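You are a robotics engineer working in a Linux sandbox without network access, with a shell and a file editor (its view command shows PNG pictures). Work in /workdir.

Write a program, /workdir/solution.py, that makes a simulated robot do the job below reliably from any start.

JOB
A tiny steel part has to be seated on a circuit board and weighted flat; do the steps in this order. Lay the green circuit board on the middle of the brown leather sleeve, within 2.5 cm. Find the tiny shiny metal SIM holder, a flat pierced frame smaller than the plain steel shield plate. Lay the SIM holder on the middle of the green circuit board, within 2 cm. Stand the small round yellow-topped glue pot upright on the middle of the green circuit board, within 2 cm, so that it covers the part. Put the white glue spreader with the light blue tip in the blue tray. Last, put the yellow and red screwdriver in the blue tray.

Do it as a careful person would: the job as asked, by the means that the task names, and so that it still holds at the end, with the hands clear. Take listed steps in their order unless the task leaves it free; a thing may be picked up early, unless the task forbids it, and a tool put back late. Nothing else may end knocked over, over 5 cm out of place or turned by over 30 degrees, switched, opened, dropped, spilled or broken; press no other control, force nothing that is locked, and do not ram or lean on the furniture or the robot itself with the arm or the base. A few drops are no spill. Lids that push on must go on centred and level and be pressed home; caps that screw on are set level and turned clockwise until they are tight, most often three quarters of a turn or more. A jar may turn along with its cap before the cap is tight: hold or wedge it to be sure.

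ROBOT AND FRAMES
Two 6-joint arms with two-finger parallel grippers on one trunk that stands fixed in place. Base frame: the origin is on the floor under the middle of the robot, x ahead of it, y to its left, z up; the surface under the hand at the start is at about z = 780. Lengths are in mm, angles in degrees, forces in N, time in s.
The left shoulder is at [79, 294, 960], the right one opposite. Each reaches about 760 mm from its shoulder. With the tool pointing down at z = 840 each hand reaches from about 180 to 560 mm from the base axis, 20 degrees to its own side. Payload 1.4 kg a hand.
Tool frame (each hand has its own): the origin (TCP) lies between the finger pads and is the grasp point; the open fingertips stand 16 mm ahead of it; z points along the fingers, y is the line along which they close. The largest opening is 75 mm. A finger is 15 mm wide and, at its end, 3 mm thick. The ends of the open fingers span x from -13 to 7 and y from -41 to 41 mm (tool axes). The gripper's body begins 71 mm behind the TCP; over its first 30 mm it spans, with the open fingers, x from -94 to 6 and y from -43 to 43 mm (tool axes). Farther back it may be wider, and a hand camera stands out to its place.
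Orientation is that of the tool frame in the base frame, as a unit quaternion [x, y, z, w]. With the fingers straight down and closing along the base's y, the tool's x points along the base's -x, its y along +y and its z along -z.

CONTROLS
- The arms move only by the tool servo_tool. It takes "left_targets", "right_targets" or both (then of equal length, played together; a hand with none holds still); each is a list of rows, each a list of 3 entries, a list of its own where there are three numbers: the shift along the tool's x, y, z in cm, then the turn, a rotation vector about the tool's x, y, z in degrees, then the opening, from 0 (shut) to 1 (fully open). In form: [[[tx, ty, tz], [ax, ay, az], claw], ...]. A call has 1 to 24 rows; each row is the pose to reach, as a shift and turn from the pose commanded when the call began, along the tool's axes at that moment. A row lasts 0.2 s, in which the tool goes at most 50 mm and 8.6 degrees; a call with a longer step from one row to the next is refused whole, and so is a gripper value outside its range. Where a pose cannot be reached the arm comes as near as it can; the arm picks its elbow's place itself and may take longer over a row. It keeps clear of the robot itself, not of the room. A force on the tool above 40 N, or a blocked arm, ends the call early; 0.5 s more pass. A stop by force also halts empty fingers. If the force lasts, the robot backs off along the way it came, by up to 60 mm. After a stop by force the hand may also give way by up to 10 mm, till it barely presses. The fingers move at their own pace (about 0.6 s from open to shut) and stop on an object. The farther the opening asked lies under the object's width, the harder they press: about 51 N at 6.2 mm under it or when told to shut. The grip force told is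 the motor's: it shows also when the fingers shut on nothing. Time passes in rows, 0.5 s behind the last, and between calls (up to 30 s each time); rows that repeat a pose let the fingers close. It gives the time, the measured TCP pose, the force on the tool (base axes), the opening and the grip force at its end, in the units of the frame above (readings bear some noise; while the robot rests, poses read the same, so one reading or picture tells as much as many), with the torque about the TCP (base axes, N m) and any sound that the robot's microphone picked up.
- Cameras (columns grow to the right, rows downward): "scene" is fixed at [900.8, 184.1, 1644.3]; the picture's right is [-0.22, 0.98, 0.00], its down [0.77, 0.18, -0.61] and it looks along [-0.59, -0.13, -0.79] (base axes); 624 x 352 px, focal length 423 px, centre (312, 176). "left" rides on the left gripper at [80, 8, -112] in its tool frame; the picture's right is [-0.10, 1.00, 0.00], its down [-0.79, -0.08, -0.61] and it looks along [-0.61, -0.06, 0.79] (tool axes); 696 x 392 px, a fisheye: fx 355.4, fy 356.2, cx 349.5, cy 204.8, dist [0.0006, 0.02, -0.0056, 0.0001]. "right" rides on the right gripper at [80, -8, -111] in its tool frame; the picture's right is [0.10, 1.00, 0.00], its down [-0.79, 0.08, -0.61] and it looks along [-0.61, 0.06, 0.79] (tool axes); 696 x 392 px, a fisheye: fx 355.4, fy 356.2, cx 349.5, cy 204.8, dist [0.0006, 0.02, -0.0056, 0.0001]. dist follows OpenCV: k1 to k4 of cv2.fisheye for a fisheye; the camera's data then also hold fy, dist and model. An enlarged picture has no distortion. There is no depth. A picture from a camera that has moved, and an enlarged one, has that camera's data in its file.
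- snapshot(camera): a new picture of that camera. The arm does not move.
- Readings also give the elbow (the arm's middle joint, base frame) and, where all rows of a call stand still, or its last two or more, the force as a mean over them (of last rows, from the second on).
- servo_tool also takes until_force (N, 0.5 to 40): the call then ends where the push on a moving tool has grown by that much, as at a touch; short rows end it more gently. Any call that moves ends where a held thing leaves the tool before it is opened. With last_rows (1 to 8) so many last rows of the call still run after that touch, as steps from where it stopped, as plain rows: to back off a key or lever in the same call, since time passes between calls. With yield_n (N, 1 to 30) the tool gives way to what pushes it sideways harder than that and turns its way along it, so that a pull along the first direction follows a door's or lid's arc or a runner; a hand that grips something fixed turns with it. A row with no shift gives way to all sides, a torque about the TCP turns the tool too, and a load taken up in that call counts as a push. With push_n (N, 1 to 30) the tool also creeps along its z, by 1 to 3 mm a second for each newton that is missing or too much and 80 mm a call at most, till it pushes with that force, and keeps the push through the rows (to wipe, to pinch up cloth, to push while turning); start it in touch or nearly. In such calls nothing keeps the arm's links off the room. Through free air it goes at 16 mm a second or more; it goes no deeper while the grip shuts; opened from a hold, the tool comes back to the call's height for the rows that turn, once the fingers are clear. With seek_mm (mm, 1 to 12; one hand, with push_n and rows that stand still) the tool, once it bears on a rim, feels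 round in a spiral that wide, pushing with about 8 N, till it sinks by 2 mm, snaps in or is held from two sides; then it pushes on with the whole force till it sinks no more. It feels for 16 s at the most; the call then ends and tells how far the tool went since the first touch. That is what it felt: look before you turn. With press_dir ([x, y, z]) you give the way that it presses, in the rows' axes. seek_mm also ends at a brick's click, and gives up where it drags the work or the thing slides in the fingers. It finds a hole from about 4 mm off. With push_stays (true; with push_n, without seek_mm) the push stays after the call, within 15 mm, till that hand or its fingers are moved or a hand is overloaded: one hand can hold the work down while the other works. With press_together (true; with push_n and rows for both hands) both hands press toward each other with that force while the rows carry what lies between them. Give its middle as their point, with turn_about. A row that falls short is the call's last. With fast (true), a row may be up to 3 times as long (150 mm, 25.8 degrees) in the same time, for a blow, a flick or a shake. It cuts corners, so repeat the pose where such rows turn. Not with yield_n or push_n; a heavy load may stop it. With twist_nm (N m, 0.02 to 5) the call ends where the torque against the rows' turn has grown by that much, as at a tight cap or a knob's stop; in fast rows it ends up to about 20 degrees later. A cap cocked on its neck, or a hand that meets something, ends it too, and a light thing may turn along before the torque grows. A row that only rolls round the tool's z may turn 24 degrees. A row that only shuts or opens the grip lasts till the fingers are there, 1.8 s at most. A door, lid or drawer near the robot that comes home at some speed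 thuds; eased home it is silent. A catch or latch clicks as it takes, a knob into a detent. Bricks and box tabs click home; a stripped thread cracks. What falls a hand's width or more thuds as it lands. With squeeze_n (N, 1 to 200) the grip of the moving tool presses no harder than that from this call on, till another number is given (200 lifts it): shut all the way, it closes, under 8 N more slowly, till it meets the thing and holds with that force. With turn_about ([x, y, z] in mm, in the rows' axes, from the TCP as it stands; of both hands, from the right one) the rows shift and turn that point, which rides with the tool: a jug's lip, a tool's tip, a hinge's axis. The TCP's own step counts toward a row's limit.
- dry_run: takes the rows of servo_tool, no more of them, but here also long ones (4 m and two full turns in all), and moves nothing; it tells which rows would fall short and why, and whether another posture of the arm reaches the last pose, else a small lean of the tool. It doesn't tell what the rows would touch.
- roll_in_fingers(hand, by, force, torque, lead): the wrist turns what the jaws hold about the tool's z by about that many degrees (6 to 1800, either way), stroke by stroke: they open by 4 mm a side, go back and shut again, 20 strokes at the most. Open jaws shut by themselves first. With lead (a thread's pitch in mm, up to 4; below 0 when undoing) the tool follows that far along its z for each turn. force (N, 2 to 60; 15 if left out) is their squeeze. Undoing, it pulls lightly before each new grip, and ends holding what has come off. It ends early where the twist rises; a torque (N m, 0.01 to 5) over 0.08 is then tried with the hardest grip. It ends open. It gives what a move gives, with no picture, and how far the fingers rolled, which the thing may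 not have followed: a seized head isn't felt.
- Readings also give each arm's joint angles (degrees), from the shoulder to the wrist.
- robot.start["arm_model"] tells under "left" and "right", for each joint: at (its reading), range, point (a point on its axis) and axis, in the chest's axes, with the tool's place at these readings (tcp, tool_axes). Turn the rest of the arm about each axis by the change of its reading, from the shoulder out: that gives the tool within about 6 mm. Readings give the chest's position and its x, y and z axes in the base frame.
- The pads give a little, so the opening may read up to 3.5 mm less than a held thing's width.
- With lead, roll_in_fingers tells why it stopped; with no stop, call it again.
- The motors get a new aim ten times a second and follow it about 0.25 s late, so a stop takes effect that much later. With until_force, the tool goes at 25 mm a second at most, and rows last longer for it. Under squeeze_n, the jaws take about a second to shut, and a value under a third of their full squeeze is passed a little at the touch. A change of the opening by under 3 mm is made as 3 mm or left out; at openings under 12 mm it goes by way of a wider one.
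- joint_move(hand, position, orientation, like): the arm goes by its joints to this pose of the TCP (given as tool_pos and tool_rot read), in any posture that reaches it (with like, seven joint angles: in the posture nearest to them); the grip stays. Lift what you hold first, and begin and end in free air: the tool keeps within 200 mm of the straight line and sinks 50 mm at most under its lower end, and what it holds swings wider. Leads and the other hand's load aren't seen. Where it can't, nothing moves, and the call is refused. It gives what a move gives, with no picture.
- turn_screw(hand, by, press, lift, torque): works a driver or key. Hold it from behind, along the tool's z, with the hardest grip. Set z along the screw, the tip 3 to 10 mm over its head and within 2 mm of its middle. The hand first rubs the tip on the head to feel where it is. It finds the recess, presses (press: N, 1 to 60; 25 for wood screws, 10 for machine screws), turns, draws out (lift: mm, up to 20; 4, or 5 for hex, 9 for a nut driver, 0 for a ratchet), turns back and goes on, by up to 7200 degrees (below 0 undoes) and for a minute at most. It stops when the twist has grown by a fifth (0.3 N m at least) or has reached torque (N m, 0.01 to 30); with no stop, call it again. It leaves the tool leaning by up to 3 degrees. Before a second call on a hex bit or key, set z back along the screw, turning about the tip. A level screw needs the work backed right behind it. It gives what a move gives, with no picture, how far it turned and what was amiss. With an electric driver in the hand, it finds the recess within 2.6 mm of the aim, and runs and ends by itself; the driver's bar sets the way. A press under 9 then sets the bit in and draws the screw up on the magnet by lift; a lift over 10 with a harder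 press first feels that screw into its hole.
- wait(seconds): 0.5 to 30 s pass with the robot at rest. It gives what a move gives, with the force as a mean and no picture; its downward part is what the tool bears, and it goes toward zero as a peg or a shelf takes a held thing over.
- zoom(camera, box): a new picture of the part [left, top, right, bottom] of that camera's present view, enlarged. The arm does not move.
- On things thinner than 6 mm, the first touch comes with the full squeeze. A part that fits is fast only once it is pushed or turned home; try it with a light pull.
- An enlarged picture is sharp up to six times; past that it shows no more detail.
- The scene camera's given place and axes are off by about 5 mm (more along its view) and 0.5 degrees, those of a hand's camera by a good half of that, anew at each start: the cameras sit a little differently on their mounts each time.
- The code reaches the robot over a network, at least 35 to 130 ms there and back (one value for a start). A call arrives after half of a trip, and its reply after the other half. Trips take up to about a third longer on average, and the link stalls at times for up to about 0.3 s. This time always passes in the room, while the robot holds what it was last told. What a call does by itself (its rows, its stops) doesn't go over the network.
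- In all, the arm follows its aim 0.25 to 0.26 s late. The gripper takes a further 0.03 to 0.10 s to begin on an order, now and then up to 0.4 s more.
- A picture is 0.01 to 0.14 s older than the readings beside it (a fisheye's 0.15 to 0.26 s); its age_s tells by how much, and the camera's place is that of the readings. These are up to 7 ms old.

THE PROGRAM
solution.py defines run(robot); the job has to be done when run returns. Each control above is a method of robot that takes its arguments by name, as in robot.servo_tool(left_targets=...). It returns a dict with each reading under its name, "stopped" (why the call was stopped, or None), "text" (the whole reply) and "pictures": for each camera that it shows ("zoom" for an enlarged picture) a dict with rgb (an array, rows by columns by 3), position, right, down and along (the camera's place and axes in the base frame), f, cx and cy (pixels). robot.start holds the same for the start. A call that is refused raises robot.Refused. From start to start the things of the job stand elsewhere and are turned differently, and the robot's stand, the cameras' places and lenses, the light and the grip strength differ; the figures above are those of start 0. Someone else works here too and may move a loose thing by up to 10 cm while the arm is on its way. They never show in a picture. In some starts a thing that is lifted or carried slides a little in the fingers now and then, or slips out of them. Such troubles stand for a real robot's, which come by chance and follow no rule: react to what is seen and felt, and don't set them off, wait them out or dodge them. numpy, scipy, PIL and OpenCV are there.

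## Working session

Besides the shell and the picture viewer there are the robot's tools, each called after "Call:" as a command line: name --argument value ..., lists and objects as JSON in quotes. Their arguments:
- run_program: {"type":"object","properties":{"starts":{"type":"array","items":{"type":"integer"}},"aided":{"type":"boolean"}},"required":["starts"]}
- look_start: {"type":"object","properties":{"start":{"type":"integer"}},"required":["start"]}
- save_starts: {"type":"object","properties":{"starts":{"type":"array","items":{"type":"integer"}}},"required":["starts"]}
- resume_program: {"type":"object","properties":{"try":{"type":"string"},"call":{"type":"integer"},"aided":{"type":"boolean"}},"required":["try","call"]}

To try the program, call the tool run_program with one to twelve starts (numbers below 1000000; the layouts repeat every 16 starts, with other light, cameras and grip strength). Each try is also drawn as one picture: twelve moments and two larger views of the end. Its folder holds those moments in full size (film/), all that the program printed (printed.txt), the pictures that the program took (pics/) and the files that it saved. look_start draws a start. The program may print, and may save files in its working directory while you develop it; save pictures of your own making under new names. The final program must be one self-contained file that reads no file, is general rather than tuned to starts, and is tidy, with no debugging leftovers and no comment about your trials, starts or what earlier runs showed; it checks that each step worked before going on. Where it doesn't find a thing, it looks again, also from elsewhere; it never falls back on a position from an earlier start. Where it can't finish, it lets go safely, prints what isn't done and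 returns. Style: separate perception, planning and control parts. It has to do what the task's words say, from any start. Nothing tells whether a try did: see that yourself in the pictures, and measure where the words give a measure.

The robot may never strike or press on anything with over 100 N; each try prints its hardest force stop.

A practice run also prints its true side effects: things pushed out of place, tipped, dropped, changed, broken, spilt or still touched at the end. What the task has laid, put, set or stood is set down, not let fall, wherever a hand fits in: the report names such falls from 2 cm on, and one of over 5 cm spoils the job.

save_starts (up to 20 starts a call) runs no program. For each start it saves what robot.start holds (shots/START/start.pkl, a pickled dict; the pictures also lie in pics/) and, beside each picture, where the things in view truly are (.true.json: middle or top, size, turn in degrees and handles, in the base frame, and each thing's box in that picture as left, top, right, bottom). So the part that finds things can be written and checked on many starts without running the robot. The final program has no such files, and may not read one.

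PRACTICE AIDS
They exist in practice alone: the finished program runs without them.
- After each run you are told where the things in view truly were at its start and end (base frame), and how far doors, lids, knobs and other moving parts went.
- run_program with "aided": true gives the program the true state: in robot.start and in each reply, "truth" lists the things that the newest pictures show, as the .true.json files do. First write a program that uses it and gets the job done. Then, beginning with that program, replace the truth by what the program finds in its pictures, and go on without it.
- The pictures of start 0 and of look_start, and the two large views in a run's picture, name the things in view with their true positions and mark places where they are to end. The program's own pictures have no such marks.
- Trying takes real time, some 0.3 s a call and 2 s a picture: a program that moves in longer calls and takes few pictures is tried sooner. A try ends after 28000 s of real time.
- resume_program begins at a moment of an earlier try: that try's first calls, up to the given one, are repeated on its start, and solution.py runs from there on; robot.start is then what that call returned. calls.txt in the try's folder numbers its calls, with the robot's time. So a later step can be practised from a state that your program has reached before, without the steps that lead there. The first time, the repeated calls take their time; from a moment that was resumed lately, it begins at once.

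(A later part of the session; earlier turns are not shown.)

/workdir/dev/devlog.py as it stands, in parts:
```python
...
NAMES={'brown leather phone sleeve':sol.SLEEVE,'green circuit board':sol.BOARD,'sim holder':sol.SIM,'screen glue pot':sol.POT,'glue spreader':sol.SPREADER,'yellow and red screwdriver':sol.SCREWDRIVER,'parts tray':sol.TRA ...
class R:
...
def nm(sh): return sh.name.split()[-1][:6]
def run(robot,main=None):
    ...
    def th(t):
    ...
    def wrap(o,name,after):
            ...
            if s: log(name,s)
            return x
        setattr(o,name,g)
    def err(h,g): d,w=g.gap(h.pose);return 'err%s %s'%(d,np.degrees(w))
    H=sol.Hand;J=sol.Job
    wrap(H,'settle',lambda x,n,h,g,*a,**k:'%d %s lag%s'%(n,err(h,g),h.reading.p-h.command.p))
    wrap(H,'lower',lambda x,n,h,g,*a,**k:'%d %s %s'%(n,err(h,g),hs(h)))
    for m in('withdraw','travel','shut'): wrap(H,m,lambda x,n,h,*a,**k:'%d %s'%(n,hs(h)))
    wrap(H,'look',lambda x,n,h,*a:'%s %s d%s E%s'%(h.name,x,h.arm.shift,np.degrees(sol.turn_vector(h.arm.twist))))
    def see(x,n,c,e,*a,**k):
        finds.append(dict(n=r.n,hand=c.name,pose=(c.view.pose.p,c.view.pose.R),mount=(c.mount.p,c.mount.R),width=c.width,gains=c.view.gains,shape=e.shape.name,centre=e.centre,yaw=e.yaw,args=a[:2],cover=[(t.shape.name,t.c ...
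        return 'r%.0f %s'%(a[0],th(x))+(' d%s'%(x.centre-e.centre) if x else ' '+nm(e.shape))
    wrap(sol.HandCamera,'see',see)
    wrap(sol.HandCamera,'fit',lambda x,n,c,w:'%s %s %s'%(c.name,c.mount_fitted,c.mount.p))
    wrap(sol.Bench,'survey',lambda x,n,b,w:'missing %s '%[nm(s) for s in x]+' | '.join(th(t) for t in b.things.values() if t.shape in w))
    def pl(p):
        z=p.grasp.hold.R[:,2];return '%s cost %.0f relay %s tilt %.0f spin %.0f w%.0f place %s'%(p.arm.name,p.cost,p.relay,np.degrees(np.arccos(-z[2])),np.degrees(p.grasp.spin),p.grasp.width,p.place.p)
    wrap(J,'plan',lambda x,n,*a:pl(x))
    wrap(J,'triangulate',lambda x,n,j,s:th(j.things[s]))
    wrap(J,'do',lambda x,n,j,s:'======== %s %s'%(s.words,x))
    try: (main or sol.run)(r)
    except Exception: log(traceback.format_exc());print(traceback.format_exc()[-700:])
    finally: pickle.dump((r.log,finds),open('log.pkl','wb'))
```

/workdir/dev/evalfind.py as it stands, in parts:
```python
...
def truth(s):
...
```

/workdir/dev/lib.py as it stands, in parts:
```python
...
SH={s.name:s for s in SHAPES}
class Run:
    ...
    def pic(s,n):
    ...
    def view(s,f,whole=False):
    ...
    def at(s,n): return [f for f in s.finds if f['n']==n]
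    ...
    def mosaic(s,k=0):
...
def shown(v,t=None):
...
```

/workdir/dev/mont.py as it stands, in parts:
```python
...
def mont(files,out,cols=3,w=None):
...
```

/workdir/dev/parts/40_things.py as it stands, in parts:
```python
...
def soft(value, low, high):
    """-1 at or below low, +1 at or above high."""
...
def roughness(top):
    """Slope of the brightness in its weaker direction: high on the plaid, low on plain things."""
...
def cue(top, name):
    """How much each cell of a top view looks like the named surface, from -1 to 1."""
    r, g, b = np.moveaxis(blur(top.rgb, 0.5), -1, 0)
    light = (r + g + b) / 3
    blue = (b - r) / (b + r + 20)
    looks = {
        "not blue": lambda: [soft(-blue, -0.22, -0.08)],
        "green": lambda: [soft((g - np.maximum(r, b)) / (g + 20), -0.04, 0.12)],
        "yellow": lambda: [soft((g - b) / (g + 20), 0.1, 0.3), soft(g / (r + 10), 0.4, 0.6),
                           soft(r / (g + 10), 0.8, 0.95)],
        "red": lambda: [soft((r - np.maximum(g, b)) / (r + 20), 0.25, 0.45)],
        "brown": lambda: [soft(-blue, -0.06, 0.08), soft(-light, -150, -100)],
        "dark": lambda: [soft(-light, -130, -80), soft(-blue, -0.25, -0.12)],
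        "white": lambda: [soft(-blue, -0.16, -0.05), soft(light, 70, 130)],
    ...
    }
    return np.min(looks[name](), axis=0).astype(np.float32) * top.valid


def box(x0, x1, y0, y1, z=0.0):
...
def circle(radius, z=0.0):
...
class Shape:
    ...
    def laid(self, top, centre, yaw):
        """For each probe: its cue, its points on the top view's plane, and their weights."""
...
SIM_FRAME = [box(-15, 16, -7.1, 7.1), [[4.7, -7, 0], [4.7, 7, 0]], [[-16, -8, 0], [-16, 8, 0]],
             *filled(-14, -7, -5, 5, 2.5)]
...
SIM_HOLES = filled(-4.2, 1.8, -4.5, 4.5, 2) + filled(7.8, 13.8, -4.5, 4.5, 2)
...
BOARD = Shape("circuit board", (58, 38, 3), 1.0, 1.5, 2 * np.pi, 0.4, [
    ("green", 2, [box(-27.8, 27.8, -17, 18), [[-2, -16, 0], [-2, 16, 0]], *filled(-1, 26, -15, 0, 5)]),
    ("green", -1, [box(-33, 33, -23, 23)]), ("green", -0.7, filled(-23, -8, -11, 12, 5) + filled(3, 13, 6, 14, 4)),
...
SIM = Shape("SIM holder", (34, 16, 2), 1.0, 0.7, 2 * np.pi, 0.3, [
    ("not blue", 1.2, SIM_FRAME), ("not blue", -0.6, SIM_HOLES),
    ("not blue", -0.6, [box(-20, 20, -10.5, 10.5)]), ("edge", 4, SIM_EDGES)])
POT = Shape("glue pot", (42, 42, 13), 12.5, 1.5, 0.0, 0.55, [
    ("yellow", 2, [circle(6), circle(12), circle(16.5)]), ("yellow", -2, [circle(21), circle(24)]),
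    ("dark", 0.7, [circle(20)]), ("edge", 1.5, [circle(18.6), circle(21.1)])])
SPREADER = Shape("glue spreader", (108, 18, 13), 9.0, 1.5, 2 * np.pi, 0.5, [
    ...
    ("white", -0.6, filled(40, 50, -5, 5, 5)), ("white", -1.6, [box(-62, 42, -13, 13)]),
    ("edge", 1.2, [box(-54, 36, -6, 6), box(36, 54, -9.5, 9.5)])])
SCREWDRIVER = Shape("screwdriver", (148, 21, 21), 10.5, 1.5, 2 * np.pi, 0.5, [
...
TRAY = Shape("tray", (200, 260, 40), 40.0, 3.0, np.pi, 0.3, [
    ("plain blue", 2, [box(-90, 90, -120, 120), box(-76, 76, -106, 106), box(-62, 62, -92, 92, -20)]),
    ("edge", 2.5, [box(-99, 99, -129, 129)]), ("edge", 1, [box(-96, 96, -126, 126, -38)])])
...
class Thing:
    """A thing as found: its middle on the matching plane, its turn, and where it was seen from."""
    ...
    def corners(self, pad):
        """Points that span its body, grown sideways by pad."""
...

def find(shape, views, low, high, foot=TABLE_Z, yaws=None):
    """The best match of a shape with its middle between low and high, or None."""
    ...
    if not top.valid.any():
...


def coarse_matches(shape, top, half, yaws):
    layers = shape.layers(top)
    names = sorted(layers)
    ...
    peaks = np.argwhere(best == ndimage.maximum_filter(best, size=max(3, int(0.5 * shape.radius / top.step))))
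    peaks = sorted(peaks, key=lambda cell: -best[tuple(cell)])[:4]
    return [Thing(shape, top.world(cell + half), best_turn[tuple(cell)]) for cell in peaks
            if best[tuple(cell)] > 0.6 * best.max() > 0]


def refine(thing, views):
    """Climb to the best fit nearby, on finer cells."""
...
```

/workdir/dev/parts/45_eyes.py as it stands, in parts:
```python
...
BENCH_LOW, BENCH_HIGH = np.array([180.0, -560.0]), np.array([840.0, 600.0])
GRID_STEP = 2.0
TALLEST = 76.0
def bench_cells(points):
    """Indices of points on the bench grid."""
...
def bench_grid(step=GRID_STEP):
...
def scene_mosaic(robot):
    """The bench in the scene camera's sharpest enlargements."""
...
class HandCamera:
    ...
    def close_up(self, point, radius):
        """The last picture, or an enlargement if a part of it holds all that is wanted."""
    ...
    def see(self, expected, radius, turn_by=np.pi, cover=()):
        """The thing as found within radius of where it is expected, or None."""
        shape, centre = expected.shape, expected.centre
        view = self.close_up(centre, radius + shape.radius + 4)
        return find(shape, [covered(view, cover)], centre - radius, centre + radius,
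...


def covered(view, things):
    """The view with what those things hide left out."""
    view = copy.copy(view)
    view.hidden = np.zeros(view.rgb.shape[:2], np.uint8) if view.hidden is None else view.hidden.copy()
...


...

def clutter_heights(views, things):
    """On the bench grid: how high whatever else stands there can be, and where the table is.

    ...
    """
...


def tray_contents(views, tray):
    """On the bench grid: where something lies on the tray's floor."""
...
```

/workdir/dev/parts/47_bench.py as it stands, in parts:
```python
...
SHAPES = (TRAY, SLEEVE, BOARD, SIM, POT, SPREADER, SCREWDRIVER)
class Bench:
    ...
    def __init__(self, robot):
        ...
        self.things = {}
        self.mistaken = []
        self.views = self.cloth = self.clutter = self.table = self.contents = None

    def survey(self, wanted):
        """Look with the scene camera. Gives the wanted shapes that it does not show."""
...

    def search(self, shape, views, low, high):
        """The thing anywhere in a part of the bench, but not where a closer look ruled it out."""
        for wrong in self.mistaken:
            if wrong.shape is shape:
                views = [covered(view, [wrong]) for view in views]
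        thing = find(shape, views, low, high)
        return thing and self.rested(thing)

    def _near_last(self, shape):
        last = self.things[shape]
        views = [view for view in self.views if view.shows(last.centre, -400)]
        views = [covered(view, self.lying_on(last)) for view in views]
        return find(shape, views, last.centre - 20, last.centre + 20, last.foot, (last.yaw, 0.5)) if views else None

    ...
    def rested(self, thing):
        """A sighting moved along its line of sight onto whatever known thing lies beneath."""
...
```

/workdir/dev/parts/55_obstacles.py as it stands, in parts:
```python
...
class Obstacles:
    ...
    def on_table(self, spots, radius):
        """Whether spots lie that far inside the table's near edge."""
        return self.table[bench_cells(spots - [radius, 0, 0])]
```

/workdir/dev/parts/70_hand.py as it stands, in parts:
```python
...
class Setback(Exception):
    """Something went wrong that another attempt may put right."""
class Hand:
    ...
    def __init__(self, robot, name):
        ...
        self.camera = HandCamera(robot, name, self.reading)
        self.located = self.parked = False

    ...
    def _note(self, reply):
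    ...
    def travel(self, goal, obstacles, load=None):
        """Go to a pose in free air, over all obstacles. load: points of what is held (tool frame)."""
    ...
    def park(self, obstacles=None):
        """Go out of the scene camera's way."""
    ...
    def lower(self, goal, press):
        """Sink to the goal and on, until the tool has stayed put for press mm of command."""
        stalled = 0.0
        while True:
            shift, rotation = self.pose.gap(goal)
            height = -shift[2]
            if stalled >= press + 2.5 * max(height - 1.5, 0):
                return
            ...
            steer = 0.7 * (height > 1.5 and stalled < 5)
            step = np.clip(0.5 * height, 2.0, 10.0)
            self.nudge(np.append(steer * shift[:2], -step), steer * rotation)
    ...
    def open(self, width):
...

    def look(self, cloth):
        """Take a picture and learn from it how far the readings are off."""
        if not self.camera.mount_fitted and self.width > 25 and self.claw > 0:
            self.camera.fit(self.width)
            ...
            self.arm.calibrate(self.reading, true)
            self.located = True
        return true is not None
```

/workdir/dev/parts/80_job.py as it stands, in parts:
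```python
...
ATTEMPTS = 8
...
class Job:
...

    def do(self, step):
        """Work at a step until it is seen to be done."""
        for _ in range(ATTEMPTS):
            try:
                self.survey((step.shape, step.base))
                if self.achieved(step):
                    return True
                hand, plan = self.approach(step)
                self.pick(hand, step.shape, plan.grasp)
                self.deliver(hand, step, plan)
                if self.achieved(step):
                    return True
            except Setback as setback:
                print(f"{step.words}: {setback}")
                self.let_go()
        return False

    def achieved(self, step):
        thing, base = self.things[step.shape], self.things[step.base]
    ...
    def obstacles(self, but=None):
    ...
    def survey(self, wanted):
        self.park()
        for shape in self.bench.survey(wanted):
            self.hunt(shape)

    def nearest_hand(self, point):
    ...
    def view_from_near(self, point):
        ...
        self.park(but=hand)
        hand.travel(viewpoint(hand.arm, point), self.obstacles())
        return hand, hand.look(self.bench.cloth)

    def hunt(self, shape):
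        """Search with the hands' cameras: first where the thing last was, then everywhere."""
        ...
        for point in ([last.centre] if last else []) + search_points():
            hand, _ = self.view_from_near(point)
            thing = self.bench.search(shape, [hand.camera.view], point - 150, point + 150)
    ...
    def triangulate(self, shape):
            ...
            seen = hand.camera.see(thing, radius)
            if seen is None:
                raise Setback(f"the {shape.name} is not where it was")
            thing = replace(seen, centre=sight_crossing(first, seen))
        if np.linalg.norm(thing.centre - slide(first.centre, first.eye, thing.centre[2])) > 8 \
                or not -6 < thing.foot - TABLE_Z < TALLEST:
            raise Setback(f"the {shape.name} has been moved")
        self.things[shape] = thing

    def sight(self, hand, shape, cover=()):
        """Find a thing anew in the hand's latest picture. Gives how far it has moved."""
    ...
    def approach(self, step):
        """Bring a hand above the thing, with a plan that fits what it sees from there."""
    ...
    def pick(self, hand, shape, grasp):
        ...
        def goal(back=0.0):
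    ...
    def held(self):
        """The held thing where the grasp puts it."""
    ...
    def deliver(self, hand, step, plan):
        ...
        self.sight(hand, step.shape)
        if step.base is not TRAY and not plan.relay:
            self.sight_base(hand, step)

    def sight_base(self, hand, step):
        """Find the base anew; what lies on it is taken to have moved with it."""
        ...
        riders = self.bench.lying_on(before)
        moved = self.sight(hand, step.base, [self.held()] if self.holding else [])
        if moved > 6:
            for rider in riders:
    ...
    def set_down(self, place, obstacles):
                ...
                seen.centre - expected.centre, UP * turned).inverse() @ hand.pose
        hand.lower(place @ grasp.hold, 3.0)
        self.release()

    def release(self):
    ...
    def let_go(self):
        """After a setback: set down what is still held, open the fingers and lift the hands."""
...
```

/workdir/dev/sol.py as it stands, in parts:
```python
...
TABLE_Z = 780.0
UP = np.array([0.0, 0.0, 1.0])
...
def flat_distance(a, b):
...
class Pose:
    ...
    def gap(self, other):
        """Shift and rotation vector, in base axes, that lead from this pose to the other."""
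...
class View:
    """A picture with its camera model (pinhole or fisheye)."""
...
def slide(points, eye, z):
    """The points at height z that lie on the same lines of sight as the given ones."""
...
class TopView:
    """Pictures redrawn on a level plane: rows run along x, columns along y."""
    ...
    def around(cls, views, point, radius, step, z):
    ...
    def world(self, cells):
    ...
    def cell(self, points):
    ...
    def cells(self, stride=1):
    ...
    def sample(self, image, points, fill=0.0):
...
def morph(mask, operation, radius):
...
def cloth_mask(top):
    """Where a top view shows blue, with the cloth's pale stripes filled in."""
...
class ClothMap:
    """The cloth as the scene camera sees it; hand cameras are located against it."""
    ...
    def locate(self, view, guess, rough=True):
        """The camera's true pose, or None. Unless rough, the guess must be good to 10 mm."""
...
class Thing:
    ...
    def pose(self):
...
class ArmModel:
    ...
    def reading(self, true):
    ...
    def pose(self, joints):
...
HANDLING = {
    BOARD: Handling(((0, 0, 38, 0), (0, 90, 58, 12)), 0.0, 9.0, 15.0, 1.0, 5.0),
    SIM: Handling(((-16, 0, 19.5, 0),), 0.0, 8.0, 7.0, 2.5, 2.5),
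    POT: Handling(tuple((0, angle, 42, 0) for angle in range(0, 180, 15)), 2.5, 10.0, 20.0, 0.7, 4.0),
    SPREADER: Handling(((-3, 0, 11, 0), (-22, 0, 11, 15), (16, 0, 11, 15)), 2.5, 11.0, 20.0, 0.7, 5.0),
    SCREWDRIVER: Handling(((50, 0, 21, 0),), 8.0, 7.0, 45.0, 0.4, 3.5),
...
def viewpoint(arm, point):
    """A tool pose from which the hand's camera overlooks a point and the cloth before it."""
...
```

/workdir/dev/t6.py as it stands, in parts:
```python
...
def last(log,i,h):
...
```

View /tmp/a.png

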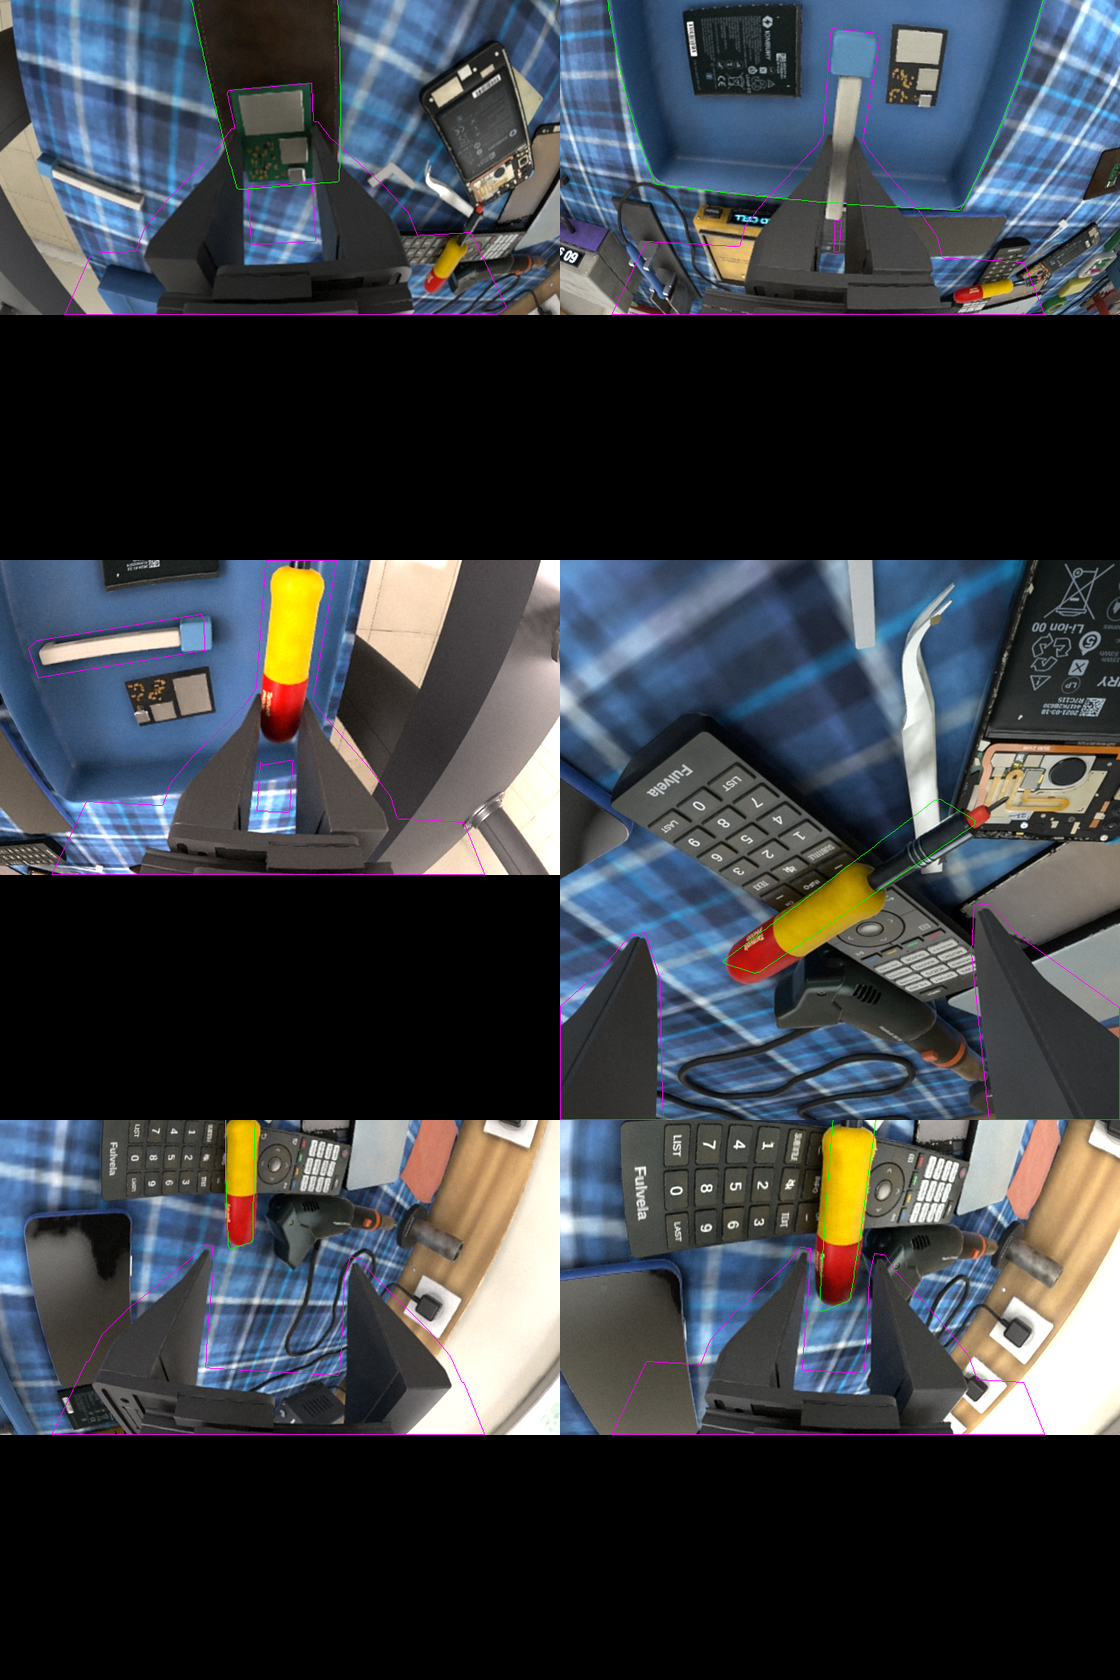

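```bash
cd /workdir; python - <<'E'
import sys;sys.path.insert(0,'dev')
from lib import *
r=Run('009')
for n in (2,10,31,109,141,363,396):
    p=r.pic(n);z=View(p);s=[k for k in r.file if k<=n and r.call[k][1]=='snapshot']
    w=View(r.pic(max(s))) if s else z
    print(n,r.call[n][2],np.degrees(w.pose.gap(z.pose)[1]),w.pose.gap(z.pose)[0],p['f'],p['cx'],p['cy'],z.rgb.shape)
f=r.at(363)[0];print(f['centre'],f['pose'][0],r.at(362)[0]['pose'][0])
E
grep -n "^36[123] " runs/009_start0/trace.txt | cut -c1-150; sed -n 1,12p dev/mont.py
```

```text
2 {'camera': 'left', 'box': [197.9706627398381, 107.02720136731676, 502.68919812348327, 275.7940251425889]} [0. 0. 0.] [0. 0. 0.] 741.8 345.5 379.5 (696, 696, 3)
10 {'camera': 'scene', 'box': [104.0, 117.33333333333333, 208.0, 176.0]} [0. 0. 0.] [0. 0. 0.] 2537.6 1247.5 352.0 (352, 624, 3)
31 {'camera': 'left', 'box': [237.7444905352408, 10.410472875901121, 435.2577003028095, 207.9236826434698]} [ 0.  0. -0.] [0. 0. 0.] 1090.9 396.4 686.1 (696, 696, 3)
109 {'camera': 'left', 'box': [276.60864527126967, 15.57742506553707, 424.4509891355393, 163.41976892980665]} [-0. -0.  0.] [0.2 0.1 0. ] 1451.9 343.0 865.1 (696, 696, 3)
141 {'camera': 'left', 'box': [242.80616042571944, 41.89005781476766, 434.38787980832353, 233.47177719737175]} [-0. -0.  0.] [0. 0. 0.] 1168.7 389.4 596.1 (696, 696, 3)
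363 {'camera': 'left', 'box': [226.59388183304435, 2.2344098870253504, 487.06362028722475, 262.7041483412057]} [0.1 0.2 0. ] [-0.3 -0.2 -0.7] 804.2 326.1 550.1 (696, 696, 3)
396 {'camera': 'left', 'box': [226.58813393437993, 7.414834378028672, 489.86033066641266, 270.6870311100614]} [ 0.  0. -0.] [ 0.   0.  -0.1] 799.3 322.3 530.9 (696, 696, 3)
[636.    4.  808.8] [453.9 114.7 966.3] [453.9 114.7 966.3]
131:361 322s/530 travel 1 p[557.2  41.5 895.7] lag[1.  1.3 0.7] F[ 5 -2  1] w75.0 f0.0
132:362 322s/531 look left True d[-6.4  1.6 11.9] E[ 0.8 -2.2  0.7]
133:362 322s/532 see r110 screwd [645.6  -1.9 800.5] y-75 s0.91 T[638   7 808] y-75 t0 d[11.8 -5.3  0. ]
134:363 322s/535 see r10 screwd [654.7 -11.9 808.8] y-71 s0.80 T[638   7 808] y-75 t0 d[ 18.8 -15.9   0. ]
135:363 322s/535 triangulate !! Setback('the screwdriver has been moved')
import sys
from PIL import Image
def mont(files,out,cols=3,w=None):
    ims=[Image.open(f).convert('RGB') if isinstance(f,str) else Image.fromarray(f) for f in files]
    if w: ims=[i.resize((w,int(i.height*w/i.width)),Image.LANCZOS) for i in ims]
    W=max(i.width for i in ims);H=max(i.height for i in ims)
    rows=(len(ims)+cols-1)//cols
    M=Image.new('RGB',(W*cols,H*rows))
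    for k,i in enumerate(ims): M.paste(i,((k%cols)*W,(k//cols)*H))
    M.save(out)
if __name__=='__main__':
    mont(sys.argv[4:],sys.argv[1],int(sys.argv[2]),int(sys.argv[3]) or None)
```

```bash
cd /workdir; grep -B1 " look " runs/009_start0/trace.txt | grep -v "^--" | awk '{ if ($3=="look") print prev, $0; else prev=$3 }' | cut -c1-90 | sed -n '1,34p'; python - <<'E'
import sys;sys.path.insert(0,'dev')
from lib import *
r=Run('009');f=r.at(363)[0];M=ClothMap(r.mosaic(4))
for whole in (True,False):
    v=r.view(f,whole);P=M.locate(v,v.pose);print(P and (v.pose.gap(P)[0],np.degrees(v.pose.gap(P)[1])))
E
```

```text
travel 30 40s/77 look left True d[-1.3  3.9  4.5] E[-1.7 -1.7  0.5]
settle 35 46s/85 look left True d[-1.2  3.8  2.6] E[-1.6 -1.7  0.6]
lower 45 55s/96 look left True d[-1.2  3.7  2.6] E[-1.6 -1.8  0.6]
travel 56 70s/125 look left True d[-3.3 -1.2  1.4] E[-0.9 -1.7  0.6]
settle 63 77s/143 look left True d[-4.6 -2.9  1.2] E[-0.9 -1.7  0.7]
withdraw 79 94s/171 look left True d[-4.  -2.7  1.4] E[-0.9 -1.6  0.7]
travel 108 109s/197 look left True d[-6.4 -2.6  0.4] E[ 0.  -2.   0.5]
settle 113 117s/207 look left True d[-6.1 -2.9 -0. ] E[ 0.2 -2.1  0.5]
lower 125 128s/220 look left True d[-6.3 -2.9 -0.1] E[ 0.1 -2.   0.6]
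travel 136 141s/248 look left True d[-5.8 -4.   0.6] E[-0.6 -1.8  0.8]
settle 140 145s/257 look left True d[-4.8 -3.1  1. ] E[-1.  -1.8  0.9]
withdraw 155 160s/285 look left True d[-4.  -2.6  0.6] E[-0.8 -1.9  0.7]
travel 185 174s/312 look left True d[-2.3  8.7  2.7] E[ 0.5 -2.7  0.6]
settle 191 181s/321 look left True d[-2.   7.8  1.9] E[ 0.7 -2.7  0.6]
travel 226 200s/350 look left True d[-2.7  8.7  2.6] E[ 0.5 -2.9  0.6]
settle 231 206s/357 look left True d[-2.1  8.5  1.4] E[ 0.6 -2.9  0.5]
settle 236 210s/364 look left True d[-2.2  7.9  1.4] E[ 0.5 -2.8  0.6]
travel 246 225s/387 look left True d[-4.3 -2.6  1.5] E[-1.2 -1.5  0.4]
settle 252 231s/399 look left True d[-4.7 -3.5  1.7] E[-1.4 -1.2  0.7]
withdraw 268 247s/420 look left True d[-4.  -2.9  1.8] E[-1.4 -1.2  0.6]
travel 298 264s/446 look right True d[-7.5  4.9  0.6] E[-0.8 -1.1 -1.6]
settle 303 270s/455 look right True d[-8.5  5.5  0.6] E[-0.9 -1.  -2. ]
settle 306 273s/461 look right True d[-8.2  5.   0.2] E[-1.  -1.  -1.8]
travel 315 287s/481 look right True d[-7.4 -0.2  2.6] E[-0.4 -1.6 -1.9]
settle 319 292s/491 look right True d[-6.7 -0.7  2.2] E[-0.4 -1.7 -2. ]
withdraw 333 307s/509 look right True d[-7.2 -0.5  2.3] E[-0.4 -1.7 -1.9]
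travel 362 322s/531 look left True d[-6.4  1.6 11.9] E[ 0.8 -2.2  0.7]
travel 395 345s/560 look left True d[-6.8  0.4  5.6] E[ 0.9 -2.   0.7]
travel 400 360s/576 look right True d[-7.4 -0.8  6.4] E[-1.3  0.4 -1.9]
settle 403 368s/584 look right True d[-7.1 -0.9  5.3] E[-1.2  0.3 -1.9]
settle 408 373s/589 look right True d[-7.4 -0.5  6.2] E[-1.   0.4 -1.9]
travel 423 394s/621 look right False d[-7.4 -0.5  6.2] E[-1.   0.4 -1.9]
settle 427 402s/632 look right True d[-4.6  4.3 -0.6] E[ 1.4 -0.6 -1.8]
travel 472 437s/671 look right True d[-7.7  4.1  1.1] E[ 0.7 -1.7 -1.6]
(array([ 0.,  0., -0.]), array([-0.,  0.,  0.]))
(array([ -1.9,  -0.7, -10.2]), array([ 0.4,  0.8, -0. ]))
```

```bash
cd /workdir; python - <<'E'
import sys;sys.path.insert(0,'dev')
from lib import *
r=Run('009');ims=[]
c=np.array([431,111,789.])
for vs in ([r.view(r.at(137)[0])],[r.view(r.at(156)[0])],r.mosaic(1),r.mosaic(2)):
    ims.append(TopView.around(vs,c,38,.27,789).rgb.clip(0,255).astype(np.uint8))
for vs in ([r.view(r.at(126)[0])],[r.view(r.at(141)[0])],[r.view(r.at(269)[0])],r.mosaic(4)):
    ims.append(TopView.around(vs,np.array([401,12,781.]) if len(ims)==4 else c,38,.27,(781,803,802,802)[len(ims)-4]).rgb.clip(0,255).astype(np.uint8))
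mont(ims,'/tmp/a.png',4,None)
E
```

```text
(no output)
```

View /tmp/a.png

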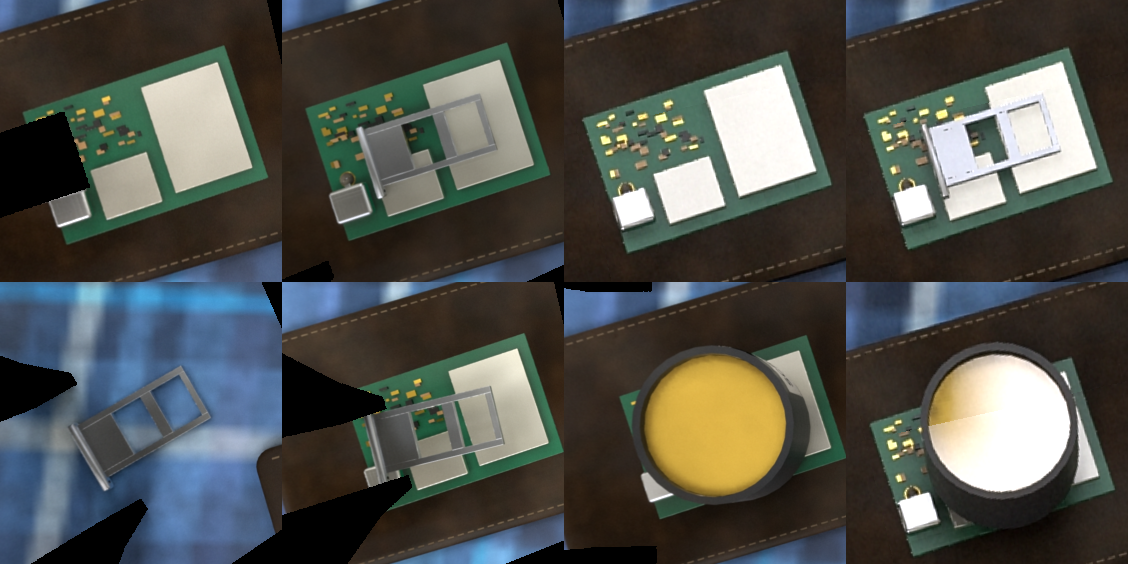

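```bash
cd /workdir; python - <<'E'
def edit(p,*pairs):
    p='/workdir/dev/parts/'+p;s=open(p).read()
    for a,b in pairs:
        assert a in s,(p,a)
        s=s.replace(a,b)
    open(p,'w').write(s)
open('/workdir/dev/ed.py','w').write('''def edit(p,*pairs):
    p='/workdir/dev/parts/'+p;s=open(p).read()
    for a,b in pairs:
        if isinstance(a,tuple):
            i=s.index(a[0]);j=s.index(a[1],i+1) if a[1] else len(s);s=s[:i]+b+s[j:]
        else:
            assert a in s,(p,a)
            s=s.replace(a,b)
    open(p,'w').write(s)
''')
import sys;sys.path.insert(0,'dev')
from ed import edit
edit('40_things.py',
('''    return np.min(looks[name](), axis=0).astype(np.float32) * top.valid
''','''    name, _, glaring = name.partition(" or ")
    likeness = np.min(looks[name](), axis=0)
    if glaring:
        likeness = np.maximum(likeness, 0.8 * soft(np.minimum(np.minimum(r, g), b), 120, 190) - 0.2)
    return likeness.astype(np.float32) * top.valid
'''),
('("green", 2, [box','("green or glare", 2, [box'),('("yellow", 2, [circle(6)','("yellow or glare", 2, [circle(6)'),
('''("yellow", -2, [circle(21), circle(24)]),
    ("dark", 0.7, [circle(20)]), ("edge", 1.5,''','''("yellow", -1, [circle(21), circle(24)]),
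    ("dark", 1.5, [circle(20)]), ("edge", 2,'''),
(('def find(','def coarse_matches'),'''def find(shape, views, low, high):
    """The best match of a shape on the table with its middle between low and high, or None."""
    guesses = coarse_matches(shape, views, low, high, TABLE_Z + shape.level)
    return accepted([refine(guess, views, 0.7) for guess in guesses])


def find_near(expected, views, radius, turn_by=np.pi):
    """The thing within radius of where it is expected, even if much of it is hidden, or None."""
    centre = expected.centre
    guesses = coarse_matches(expected.shape, views, centre - radius, centre + radius, centre[2],
                             (expected.yaw, turn_by))
    if radius > 30:
        return accepted([refine(guess, views, 0.6) for guess in guesses])
    return accepted([refine(guess, views, 0.3, centre) for guess in [expected] + guesses[:2]])


def accepted(things):
    best = max(things, key=lambda thing: thing.score, default=None)
    return best if best and best.score > best.shape.accept else None


'''),
('''def coarse_matches(shape, top, half, yaws):
''','''def coarse_matches(shape, views, low, high, z, yaws=None):
    """The few places and turns at which a shape fits best, on coarse cells."""
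    margin = shape.radius + 3 * shape.step + (70 if shape is TRAY else 4)
    top = TopView(views, low[:2] - margin, high[:2] + margin, shape.step, z)
    if not top.valid.any():
        return []
    half = int(margin / shape.step) - 1
'''),
(('def refine(',None),'''def refine(thing, views, least_shown, anchor=None):
    """Climb to the best fit nearby, on finer cells.

    Each cue is judged by its part that shows, down to the share least_shown. Where the picture
    leaves the place open, it stays at the anchor.
    """
    shape = thing.shape
    top = TopView.around(views, thing.centre, 1.5 * shape.radius + 8, shape.step / 2.2, thing.centre[2])
    layers, valid = shape.layers(top), top.valid.astype(np.float32)
    shifts = np.array(list(itertools.product((0, -1, 1), (0, -1, 1), (0,))), float)
    centre, yaw, score = thing.centre, thing.yaw, 0.0
    for stride in shape.step * np.array([1, 1, 1, 0.5, 0.5, 0.5, 0.25, 0.25, 0.12, 0.12]):
        turns = yaw + np.array([0, -1, 1] if shape.period else [0]) * 1.3 * stride / shape.radius
        scores = np.zeros((len(turns), len(shifts)))
        for row, angle in zip(scores, turns):
            for look, spots, weights in shape.laid(top, centre, angle):
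                spots = spots + stride * shifts[:, None]
                fit = sum(top.sample(layers[look][..., k], spots) @ weights[:, k] for k in range(weights.shape[1]))
                row += fit / np.maximum(top.sample(valid, spots).mean(axis=1), least_shown)
        if anchor is not None:
            scores -= 0.003 * np.linalg.norm(centre + stride * shifts - anchor, axis=1)
        i, j = np.unravel_index(np.argmax(scores), scores.shape)
        centre, yaw, score = centre + stride * shifts[j], turns[i], scores[i, j]
    return Thing(shape, centre, wrap(yaw), float(score), top.eye)
'''))
edit('45_eyes.py',(('        shape, centre = expected.shape, expected.centre\n','\n\ndef covered'),'''        view = self.close_up(expected.centre, radius + expected.shape.radius + 4)
        return find_near(expected, [covered(view, cover)], radius, turn_by)
'''))
edit('47_bench.py',("return find(shape, views, last.centre - 20, last.centre + 20, last.foot, (last.yaw, 0.5)) if views else None","return find_near(last, views, 20.0, 0.5) if views else None"))
edit('70_hand.py',('''        if not self.camera.mount_fitted and self.width > 25''','''        self.rest()
        if not self.camera.mount_fitted and self.width > 25'''),
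('''    def look(self, cloth):''','''    def rest(self):
        """Wait until the arm has stopped creeping."""
        for _ in range(5):
            before = self.reading
            self._note(self.robot.wait(seconds=0.5))
            if np.linalg.norm(self.reading.p - before.p) < 0.8:
                return

    def look(self, cloth):'''),
('''            self.located = True
        return true is not None
''','''            self.located = True
        self.sure = true is not None
'''),("self.located = self.parked = False","self.located = self.sure = self.parked = False"),
('''        """Sink to the goal and on, until the tool has stayed put for press mm of command."""
''','''        """Sink to the goal and on, until the tool has stayed put for press mm of command.

        With no press it stops just short of the goal.
        """
'''),
("if stalled >= press + 2.5 * max(height - 1.5, 0):","if stalled >= press + 2.5 * max(height - 1.5, 0) and (stalled or not press):"),
("step = np.clip(0.5 * height, 2.0, 10.0)","step = np.clip(0.55 * height, 2.0 if press else 1.2, 10.0)"))
edit('80_job.py',
('''        hand.travel(viewpoint(hand.arm, point), self.obstacles())
        return hand, hand.look(self.bench.cloth)
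''','''        hand.travel(viewpoint(hand.arm, point), self.obstacles())
        hand.look(self.bench.cloth)
        return hand
'''),("hand, _ = self.view_from_near","hand = self.view_from_near"),
(('    def do(self','    def achieved'),'''    def do(self, step):
        """Work at a step until it is seen to be done."""
        for attempt in range(ATTEMPTS + 1):
            try:
                self.survey((step.shape, step.base))
                if self.achieved(step):
                    return True
                if attempt < ATTEMPTS:
                    hand, plan = self.approach(step)
                    self.pick(hand, step.shape, plan.grasp)
                    self.deliver(hand, step, plan)
            except Setback as setback:
                print(f"{step.words}: {setback}")
                self.let_go()
        return False

'''),
('''        self.park()
        for shape in self.bench.survey(wanted):
            self.hunt(shape)
''','''        if self.bench.views is None or not all(hand.parked for hand in self.hands.values()):
            self.park()
            self.bench.survey()
        for shape in wanted:
            if not self.bench.confirm(shape):
                self.hunt(shape)
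'''),
('''        if seen is None:
            raise Setback(f"the {shape.name} is not where it was")
        self.things[shape] = seen
''','''        if seen is None:
            raise Setback(f"the {shape.name} is not where it was")
        if not hand.sure and np.linalg.norm(seen.centre - last.centre) < 16:
            hand.arm.shift += last.centre - seen.centre
            return 0.0
        self.things[shape] = seen
'''),
('''        if step.base is not TRAY and not plan.relay:
            self.sight_base(hand, step)
''',''),
('''        moved = self.sight(hand, step.base, [self.held()] if self.holding else [])
''','''        try:
            moved = self.sight(hand, step.base, [self.held()])
        except Setback:
            if step.base is TRAY:
                return 0.0
            raise
'''),
("        hand.lower(place @ grasp.hold, 3.0)\n        self.release()","        hand.lower(place @ grasp.hold, 3.0 if HANDLING[thing.shape].tip_gap or not hand.sure else 0.0)\n        self.release()"))
edit('47_bench.py',(('    def survey(','    def search'),'''    def survey(self):
        """Look with the scene camera; things that it does not show keep their last sighting."""
        self.views = scene_mosaic(self.robot)
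        self.cloth = ClothMap(self.views)
        self.shown = set()
        for shape in SHAPES:
            if self.clutter is None:
                self._enter(self.search(shape, self.views, BENCH_LOW, BENCH_HIGH))
            elif shape in self.things:
                self._enter(self._near_last(shape))
        self._chart()

    def confirm(self, shape):
        """Whether the latest survey shows the thing, at its last place or anywhere else."""
        if shape not in self.shown:
            self._enter(self.search(shape, self.views, BENCH_LOW, BENCH_HIGH))
            self._chart()
        return shape in self.shown

    def _enter(self, thing):
        if thing is not None:
            self.things[thing.shape] = thing
            self.shown.add(thing.shape)

    def _chart(self):
        self.clutter, self.table = clutter_heights(self.views, self.things.values())
        self.contents = np.zeros(self.clutter.shape, bool)
        if TRAY in self.things:
            self.contents = tray_contents(self.views, self.things[TRAY])

'''),("        self.mistaken = []\n","        self.shown = set()\n        self.mistaken = []\n"))
p='dev/devlog.py';s=open(p).read()
s=s.replace("""lambda x,n,b,w:'missing %s '%[nm(s) for s in x]+' | '.join(th(t) for t in b.things.values() if t.shape in w))""","""lambda x,n,b:' '.join('%s %.2f'%(nm(s),b.things[s].score if s in b.shown else -1) for s in sol.SHAPES))
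    wrap(sol.Bench,'confirm',lambda x,n,b,s:'%s %s'%(x,th(b.things.get(s))))""").replace("%(h.name,x,h.arm.shift","%(h.name,h.sure,h.arm.shift")
open(p,'w').write(s)
E
dev/build.sh; cat > dev/evalscene.py <<'E'
from lib import *
import evalfind
from evalfind import NAMES,truth
def ev(tag,views,T,only):
    out=tag
    for n,sh in NAMES.items():
        k=sh.name.split()[-1][:3]
        if only!='all' and k not in only: continue
        t=T[n];cand=[refine(g,views,.7) for g in coarse_matches(sh,views,BENCH_LOW,BENCH_HIGH,780+sh.level)]
        good=[c for c in cand if flat_distance(c.centre,t['centre'])<(40 if k=='scr' else 25)];bad=max([c for c in cand if not any(c is g for g in good)],key=lambda c:c.score,default=None)
        g=max([c.score for c in good],default=0);b=bad.score if bad else 0
        out+=' |%s %.2f/%.2f'%(k,g,b)+('@%d,%d'%tuple(bad.centre[:2]-np.array(T['parts tray']['centre'][:2])+[370,-270]) if b>g-.15 and bad else '')+('!' if g<max(b,sh.accept) else '')
    print(out,flush=True)
for a in sys.argv[2:]:
    d=glob.glob(f'/workdir/runs/{a}*')
    for d in sorted(d):
        s=int(d.split('start')[-1]);tag=os.path.basename(d)
        ev(tag[:3]+'_%-3d'%s,evalfind.mosaic(d) if tag<'009' else Run(tag).mosaic(),truth(s),sys.argv[1])
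E
cd dev; python evalscene.py sle,boa,pot,spr,scr 004 006 008 009; python - <<'E'
from lib import *
r=Run('009')
for n in (56,80,137,141,156,247,270,315,423):
    for f in r.at(n):
        if f['args'][0]>30: continue
        e=Thing(SH[f['shape']],f['centre'],f['yaw']);a=e.shape.accept;e.shape.accept=-1
        t=find_near(e,[r.view(f)],*f['args']);print(n,f['shape'],t.centre,round(t.score,2),t.centre-e.centre)
e=Thing(SIM,np.array([431,112,789.]),1.88)
for k in (1,2): t=find_near(e,r.mosaic(k),20,.5);print('scene sim',t.centre,t.score)
t=find_near(e,[r.view(r.at(137)[0])],16,.4);print('bare',t.centre,t.score)
POT.accept=-1;t=find_near(Thing(POT,np.array([431,114,802.5]),0),r.mosaic(4),20,.5);print('pot',t.centre,t.score)
E
```

```text
004_10  |sle 0.95/0.75 |boa 0.76/0.45 |pot 0.91/0.00 |spr 0.92/0.89@372,17 |scr 0.97/0.00
004_4   |sle 0.94/0.00 |boa 0.77/0.49 |pot 0.93/0.58 |spr 0.93/0.69 |scr 0.94/0.00
004_7   |sle 0.94/0.00 |boa 0.67/0.58@160,-392 |pot 0.90/0.00 |spr 0.90/0.67 |scr 0.97/0.00
006_6   |sle 0.93/0.67 |boa 0.70/0.44 |pot 0.94/0.00 |spr 0.87/0.65 |scr 0.96/0.00
008_17  |sle 0.93/0.00 |boa 0.59/0.56@136,291 |pot 0.70/0.41 |spr 0.86/0.65 |scr 0.98/0.00
008_23  |sle 0.94/0.00 |boa 0.72/0.51 |pot 0.93/0.00 |spr 0.92/0.68 |scr 0.97/0.00
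009_0   |sle 0.95/0.62 |boa 0.76/0.44 |pot 0.92/0.00 |spr 0.91/0.70 |scr 0.98/0.00
56 sleeve [430.1 128.1 784.5] 0.9 [-1.5  0.4  0. ]
80 circuit board [432.1 111.2 786. ] 0.81 [-3.9 -1.1  0. ]
80 sleeve [424.7 126.8 784.5] 0.87 [-10.8  14.4   0. ]
137 circuit board [431.9 111.3 786. ] 0.83 [0.  0.2 0. ]
141 SIM holder [432.7 114.7 803.4] 0.41 [-0.4  1.1  0. ]
156 SIM holder [430.8 112.3 789. ] 0.4 [-0.6 -0.   0. ]
247 circuit board [430.9 110.9 786. ] 0.8 [0. 0. 0.]
270 circuit board [431.1 111.2 786. ] 0.67 [0.3 0.3 0. ]
315 tray [ 363.9 -271.8  820. ] 0.42 [ 1.4 -2.   0. ]
423 tray [ 357.6 -274.   820. ] 0.24 [-4.9 -4.1  0. ]
scene sim [440.7 115.  789. ] 0.15768523557264164
scene sim [430.9 112.1 789. ] 0.3269948574615562
bare [439.7 115.5 789. ] 0.17135443400158462
pot [431.4 114.4 802.5] 0.764353620276503
```

```bash
cd /workdir; python - <<'E'
import sys;sys.path.insert(0,'dev')
from ed import edit
edit('40_things.py',
('''        "not blue": lambda: [soft(-blue, -0.22, -0.08)],
        "green": lambda: [soft((g - np.maximum(r, b)) / (g + 20), -0.04, 0.12)],
''','''        "not blue": lambda: [soft(-blue, -0.22, -0.08)],
        "grey": lambda: [soft(-blue, -0.22, -0.08), soft(blue, -0.22, -0.1), soft(-green, -0.14, -0.04)],
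        "green": lambda: [soft(green, -0.04, 0.12)],
'''),
("    blue = (b - r) / (b + r + 20)\n","    blue = (b - r) / (b + r + 20)\n    green = (g - np.maximum(r, b)) / (g + 20)\n"),
('''    ("not blue", 1.2, SIM_FRAME), ("not blue", -0.6, SIM_HOLES),
    ("not blue", -0.6,''','''    ("grey", 1.2, SIM_FRAME), ("grey", -0.6, SIM_HOLES),
    ("grey", -0.6,'''),
('''("edge", 1.2, [box(-54, 36, -6, 6), box(36, 54, -9.5, 9.5)])''','''("edge", 1, [box(-54, 36, -6, 6)]), ("edge", 1.5, [box(36, 54, -9.3, 9.3)])'''),
('''def find(shape, views, low, high):
    """The best match of a shape on the table with its middle between low and high, or None."""
    guesses = coarse_matches(shape, views, low, high, TABLE_Z + shape.level)
''','''def find(shape, views, low, high, allowed):
    """The best match of a shape on the table, between low and high where allowed, or None."""
    guesses = coarse_matches(shape, views, low, high, TABLE_Z + shape.level, allowed=allowed)
'''),
("def coarse_matches(shape, views, low, high, z, yaws=None):","def coarse_matches(shape, views, low, high, z, yaws=None, allowed=None):"),
('''    peaks = sorted(peaks, key''','''    if allowed is not None:
        peaks = peaks[allowed(top.world(peaks + half))]
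    peaks = sorted(peaks, key'''),
('''            if best[tuple(cell)] > 0.6 * best.max() > 0]''','''            if best[tuple(cell)] > 0.6 * best[tuple(peaks[0])] > 0]'''))
edit('45_eyes.py',(('def clutter_heights','def tray_contents'),'''class TableChart:
    """Where the scene camera sees bare cloth, and where the table begins."""

    def __init__(self, views):
        self.top = TopView(views, BENCH_LOW - 90, BENCH_HIGH + 90, GRID_STEP, TABLE_Z)
        self.bare = morph(cloth_mask(self.top) & (roughness(self.top) > 0.005), cv2.MORPH_OPEN, 3)
        hull = self._painted(np.zeros(self.top.shape, np.uint8), np.argwhere(self.bare))
        self.before_edge = (np.cumsum(hull, axis=0) < 3) & hull.any(axis=0)

    @staticmethod
    def _painted(mask, cells):
        if len(cells):
            cv2.fillConvexPoly(mask, cv2.convexHull(cells[:, ::-1].astype(np.int32)), 1)
        return mask

    def on_table(self, points):
        return self.top.sample(self.before_edge, points, 1.0) < 0.5

    def clutter(self, things):
        """On the bench grid: how high whatever is neither cloth nor one of the things can be.

        It cannot reach higher than where the line of sight passes over it to bare cloth again.
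        """
        top = self.top
        free = (self.bare | self.before_edge).astype(np.uint8)
        for thing in things:
            self._painted(free, top.cell(slide(thing.corners(8.0), top.eye, TABLE_Z)))
        free = morph(morph(free, cv2.MORPH_CLOSE, 5), cv2.MORPH_DILATE, 1)
        spots = bench_grid()
        heights = np.full(spots.shape[:2], TALLEST, np.float32)
        for height in np.arange(TALLEST, -1, -4.0):
            heights[top.sample(free, slide(spots + UP * height, top.eye, TABLE_Z)) > 0.5] = height
        return heights


'''))
edit('47_bench.py',
("        self.mistaken = []\n","        self.unconfirmed = []\n"),
("self.clutter = self.table =","self.table = self.clutter ="),
("        self.cloth = ClothMap(self.views)\n","        self.cloth, self.table = ClothMap(self.views), TableChart(self.views)\n"),
("self.clutter, self.table = clutter_heights(self.views, self.things.values())","self.clutter = self.table.clutter(self.things.values())"),
("""            elif shape in self.things:
""","""            elif shape in self.things and not self._ruled_out(shape, self.things[shape].centre):
"""),
(('    def search(','    def _near_last'),'''    def search(self, shape, views, low, high):
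        """The thing anywhere in a part of the bench."""
        thing = find(shape, views, low, high, lambda spots: self.table.on_table(spots + [10, 0, 0])
                     & (views is not self.views or ~self._ruled_out(shape, spots)))
        return thing and self.rested(thing)

    def _ruled_out(self, shape, spots):
        """Whether a closer look has twice failed to find the thing at those spots."""
        misses = [np.linalg.norm((spots - miss.centre)[..., :2], axis=-1) < 15
                  for miss in self.unconfirmed if miss.shape is shape]
        return np.sum(misses, axis=0) >= 2

'''))
edit('55_obstacles.py',("return self.table[bench_cells(spots - [radius, 0, 0])]","return self.table.on_table(spots - [radius, 0, 0])"))
edit('80_job.py',('''        if seen is None:
            raise Setback(f"the {shape.name} is not where it was")
        if not hand.sure''','''        if seen is None:
            self.bench.unconfirmed += [last] * (shape is not TRAY)
            raise Setback(f"the {shape.name} is not where it was")
        if not hand.sure'''))
E
dev/build.sh; cd dev; sed -i 's/780+sh.level)\]/780+sh.level,allowed=lambda p:tb.on_table(p+[10,0,0]))]/; s/^    out=tag$/    out=tag;tb=TableChart(views)/' evalscene.py; python evalscene.py boa,spr,hol 004 006 008 009; python - <<'E'
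from lib import *
r=Run('009');SIM.accept=-1
for n in (109,137,141,156):
    for f in r.at(n):
        e=Thing(SIM,f['centre'],f['yaw']) if n!=137 else Thing(SIM,np.array([431,112,789.]),1.88)
        t=find_near(e,[r.view(f)],16,.4);print(n,round(t.score,2),t.centre-e.centre)
for k in (1,2): t=find_near(e,r.mosaic(k),20,.5);print('scene sim',t.centre,t.score)
E
```

```text
004_10  |boa 0.76/0.45 |hol 0.77/0.00 |spr 0.87/0.78@373,15
004_4   |boa 0.77/0.49 |hol 0.65/0.00 |spr 0.88/0.61
004_7   |boa 0.67/0.49 |hol 0.84/0.00 |spr 0.83/0.57
006_6   |boa 0.70/0.44 |hol 0.69/0.00 |spr 0.81/0.58
008_17  |boa 0.59/0.50@622,245 |hol 0.82/0.00 |spr 0.82/0.57
008_23  |boa 0.72/0.49 |hol 0.89/0.00 |spr 0.84/0.57
009_0   |boa 0.76/0.43 |hol 0.81/0.00 |spr 0.87/0.52
109 0.65 [0.3 0.1 0. ]
137 0.24 [8.3 3.2 0. ]
141 0.46 [-0.4  1.1  0. ]
156 0.47 [-0.6 -0.   0. ]
scene sim [440.7 115.  789. ] 0.2148029500860971
scene sim [430.9 112.2 789. ] 0.40572164821890705
```

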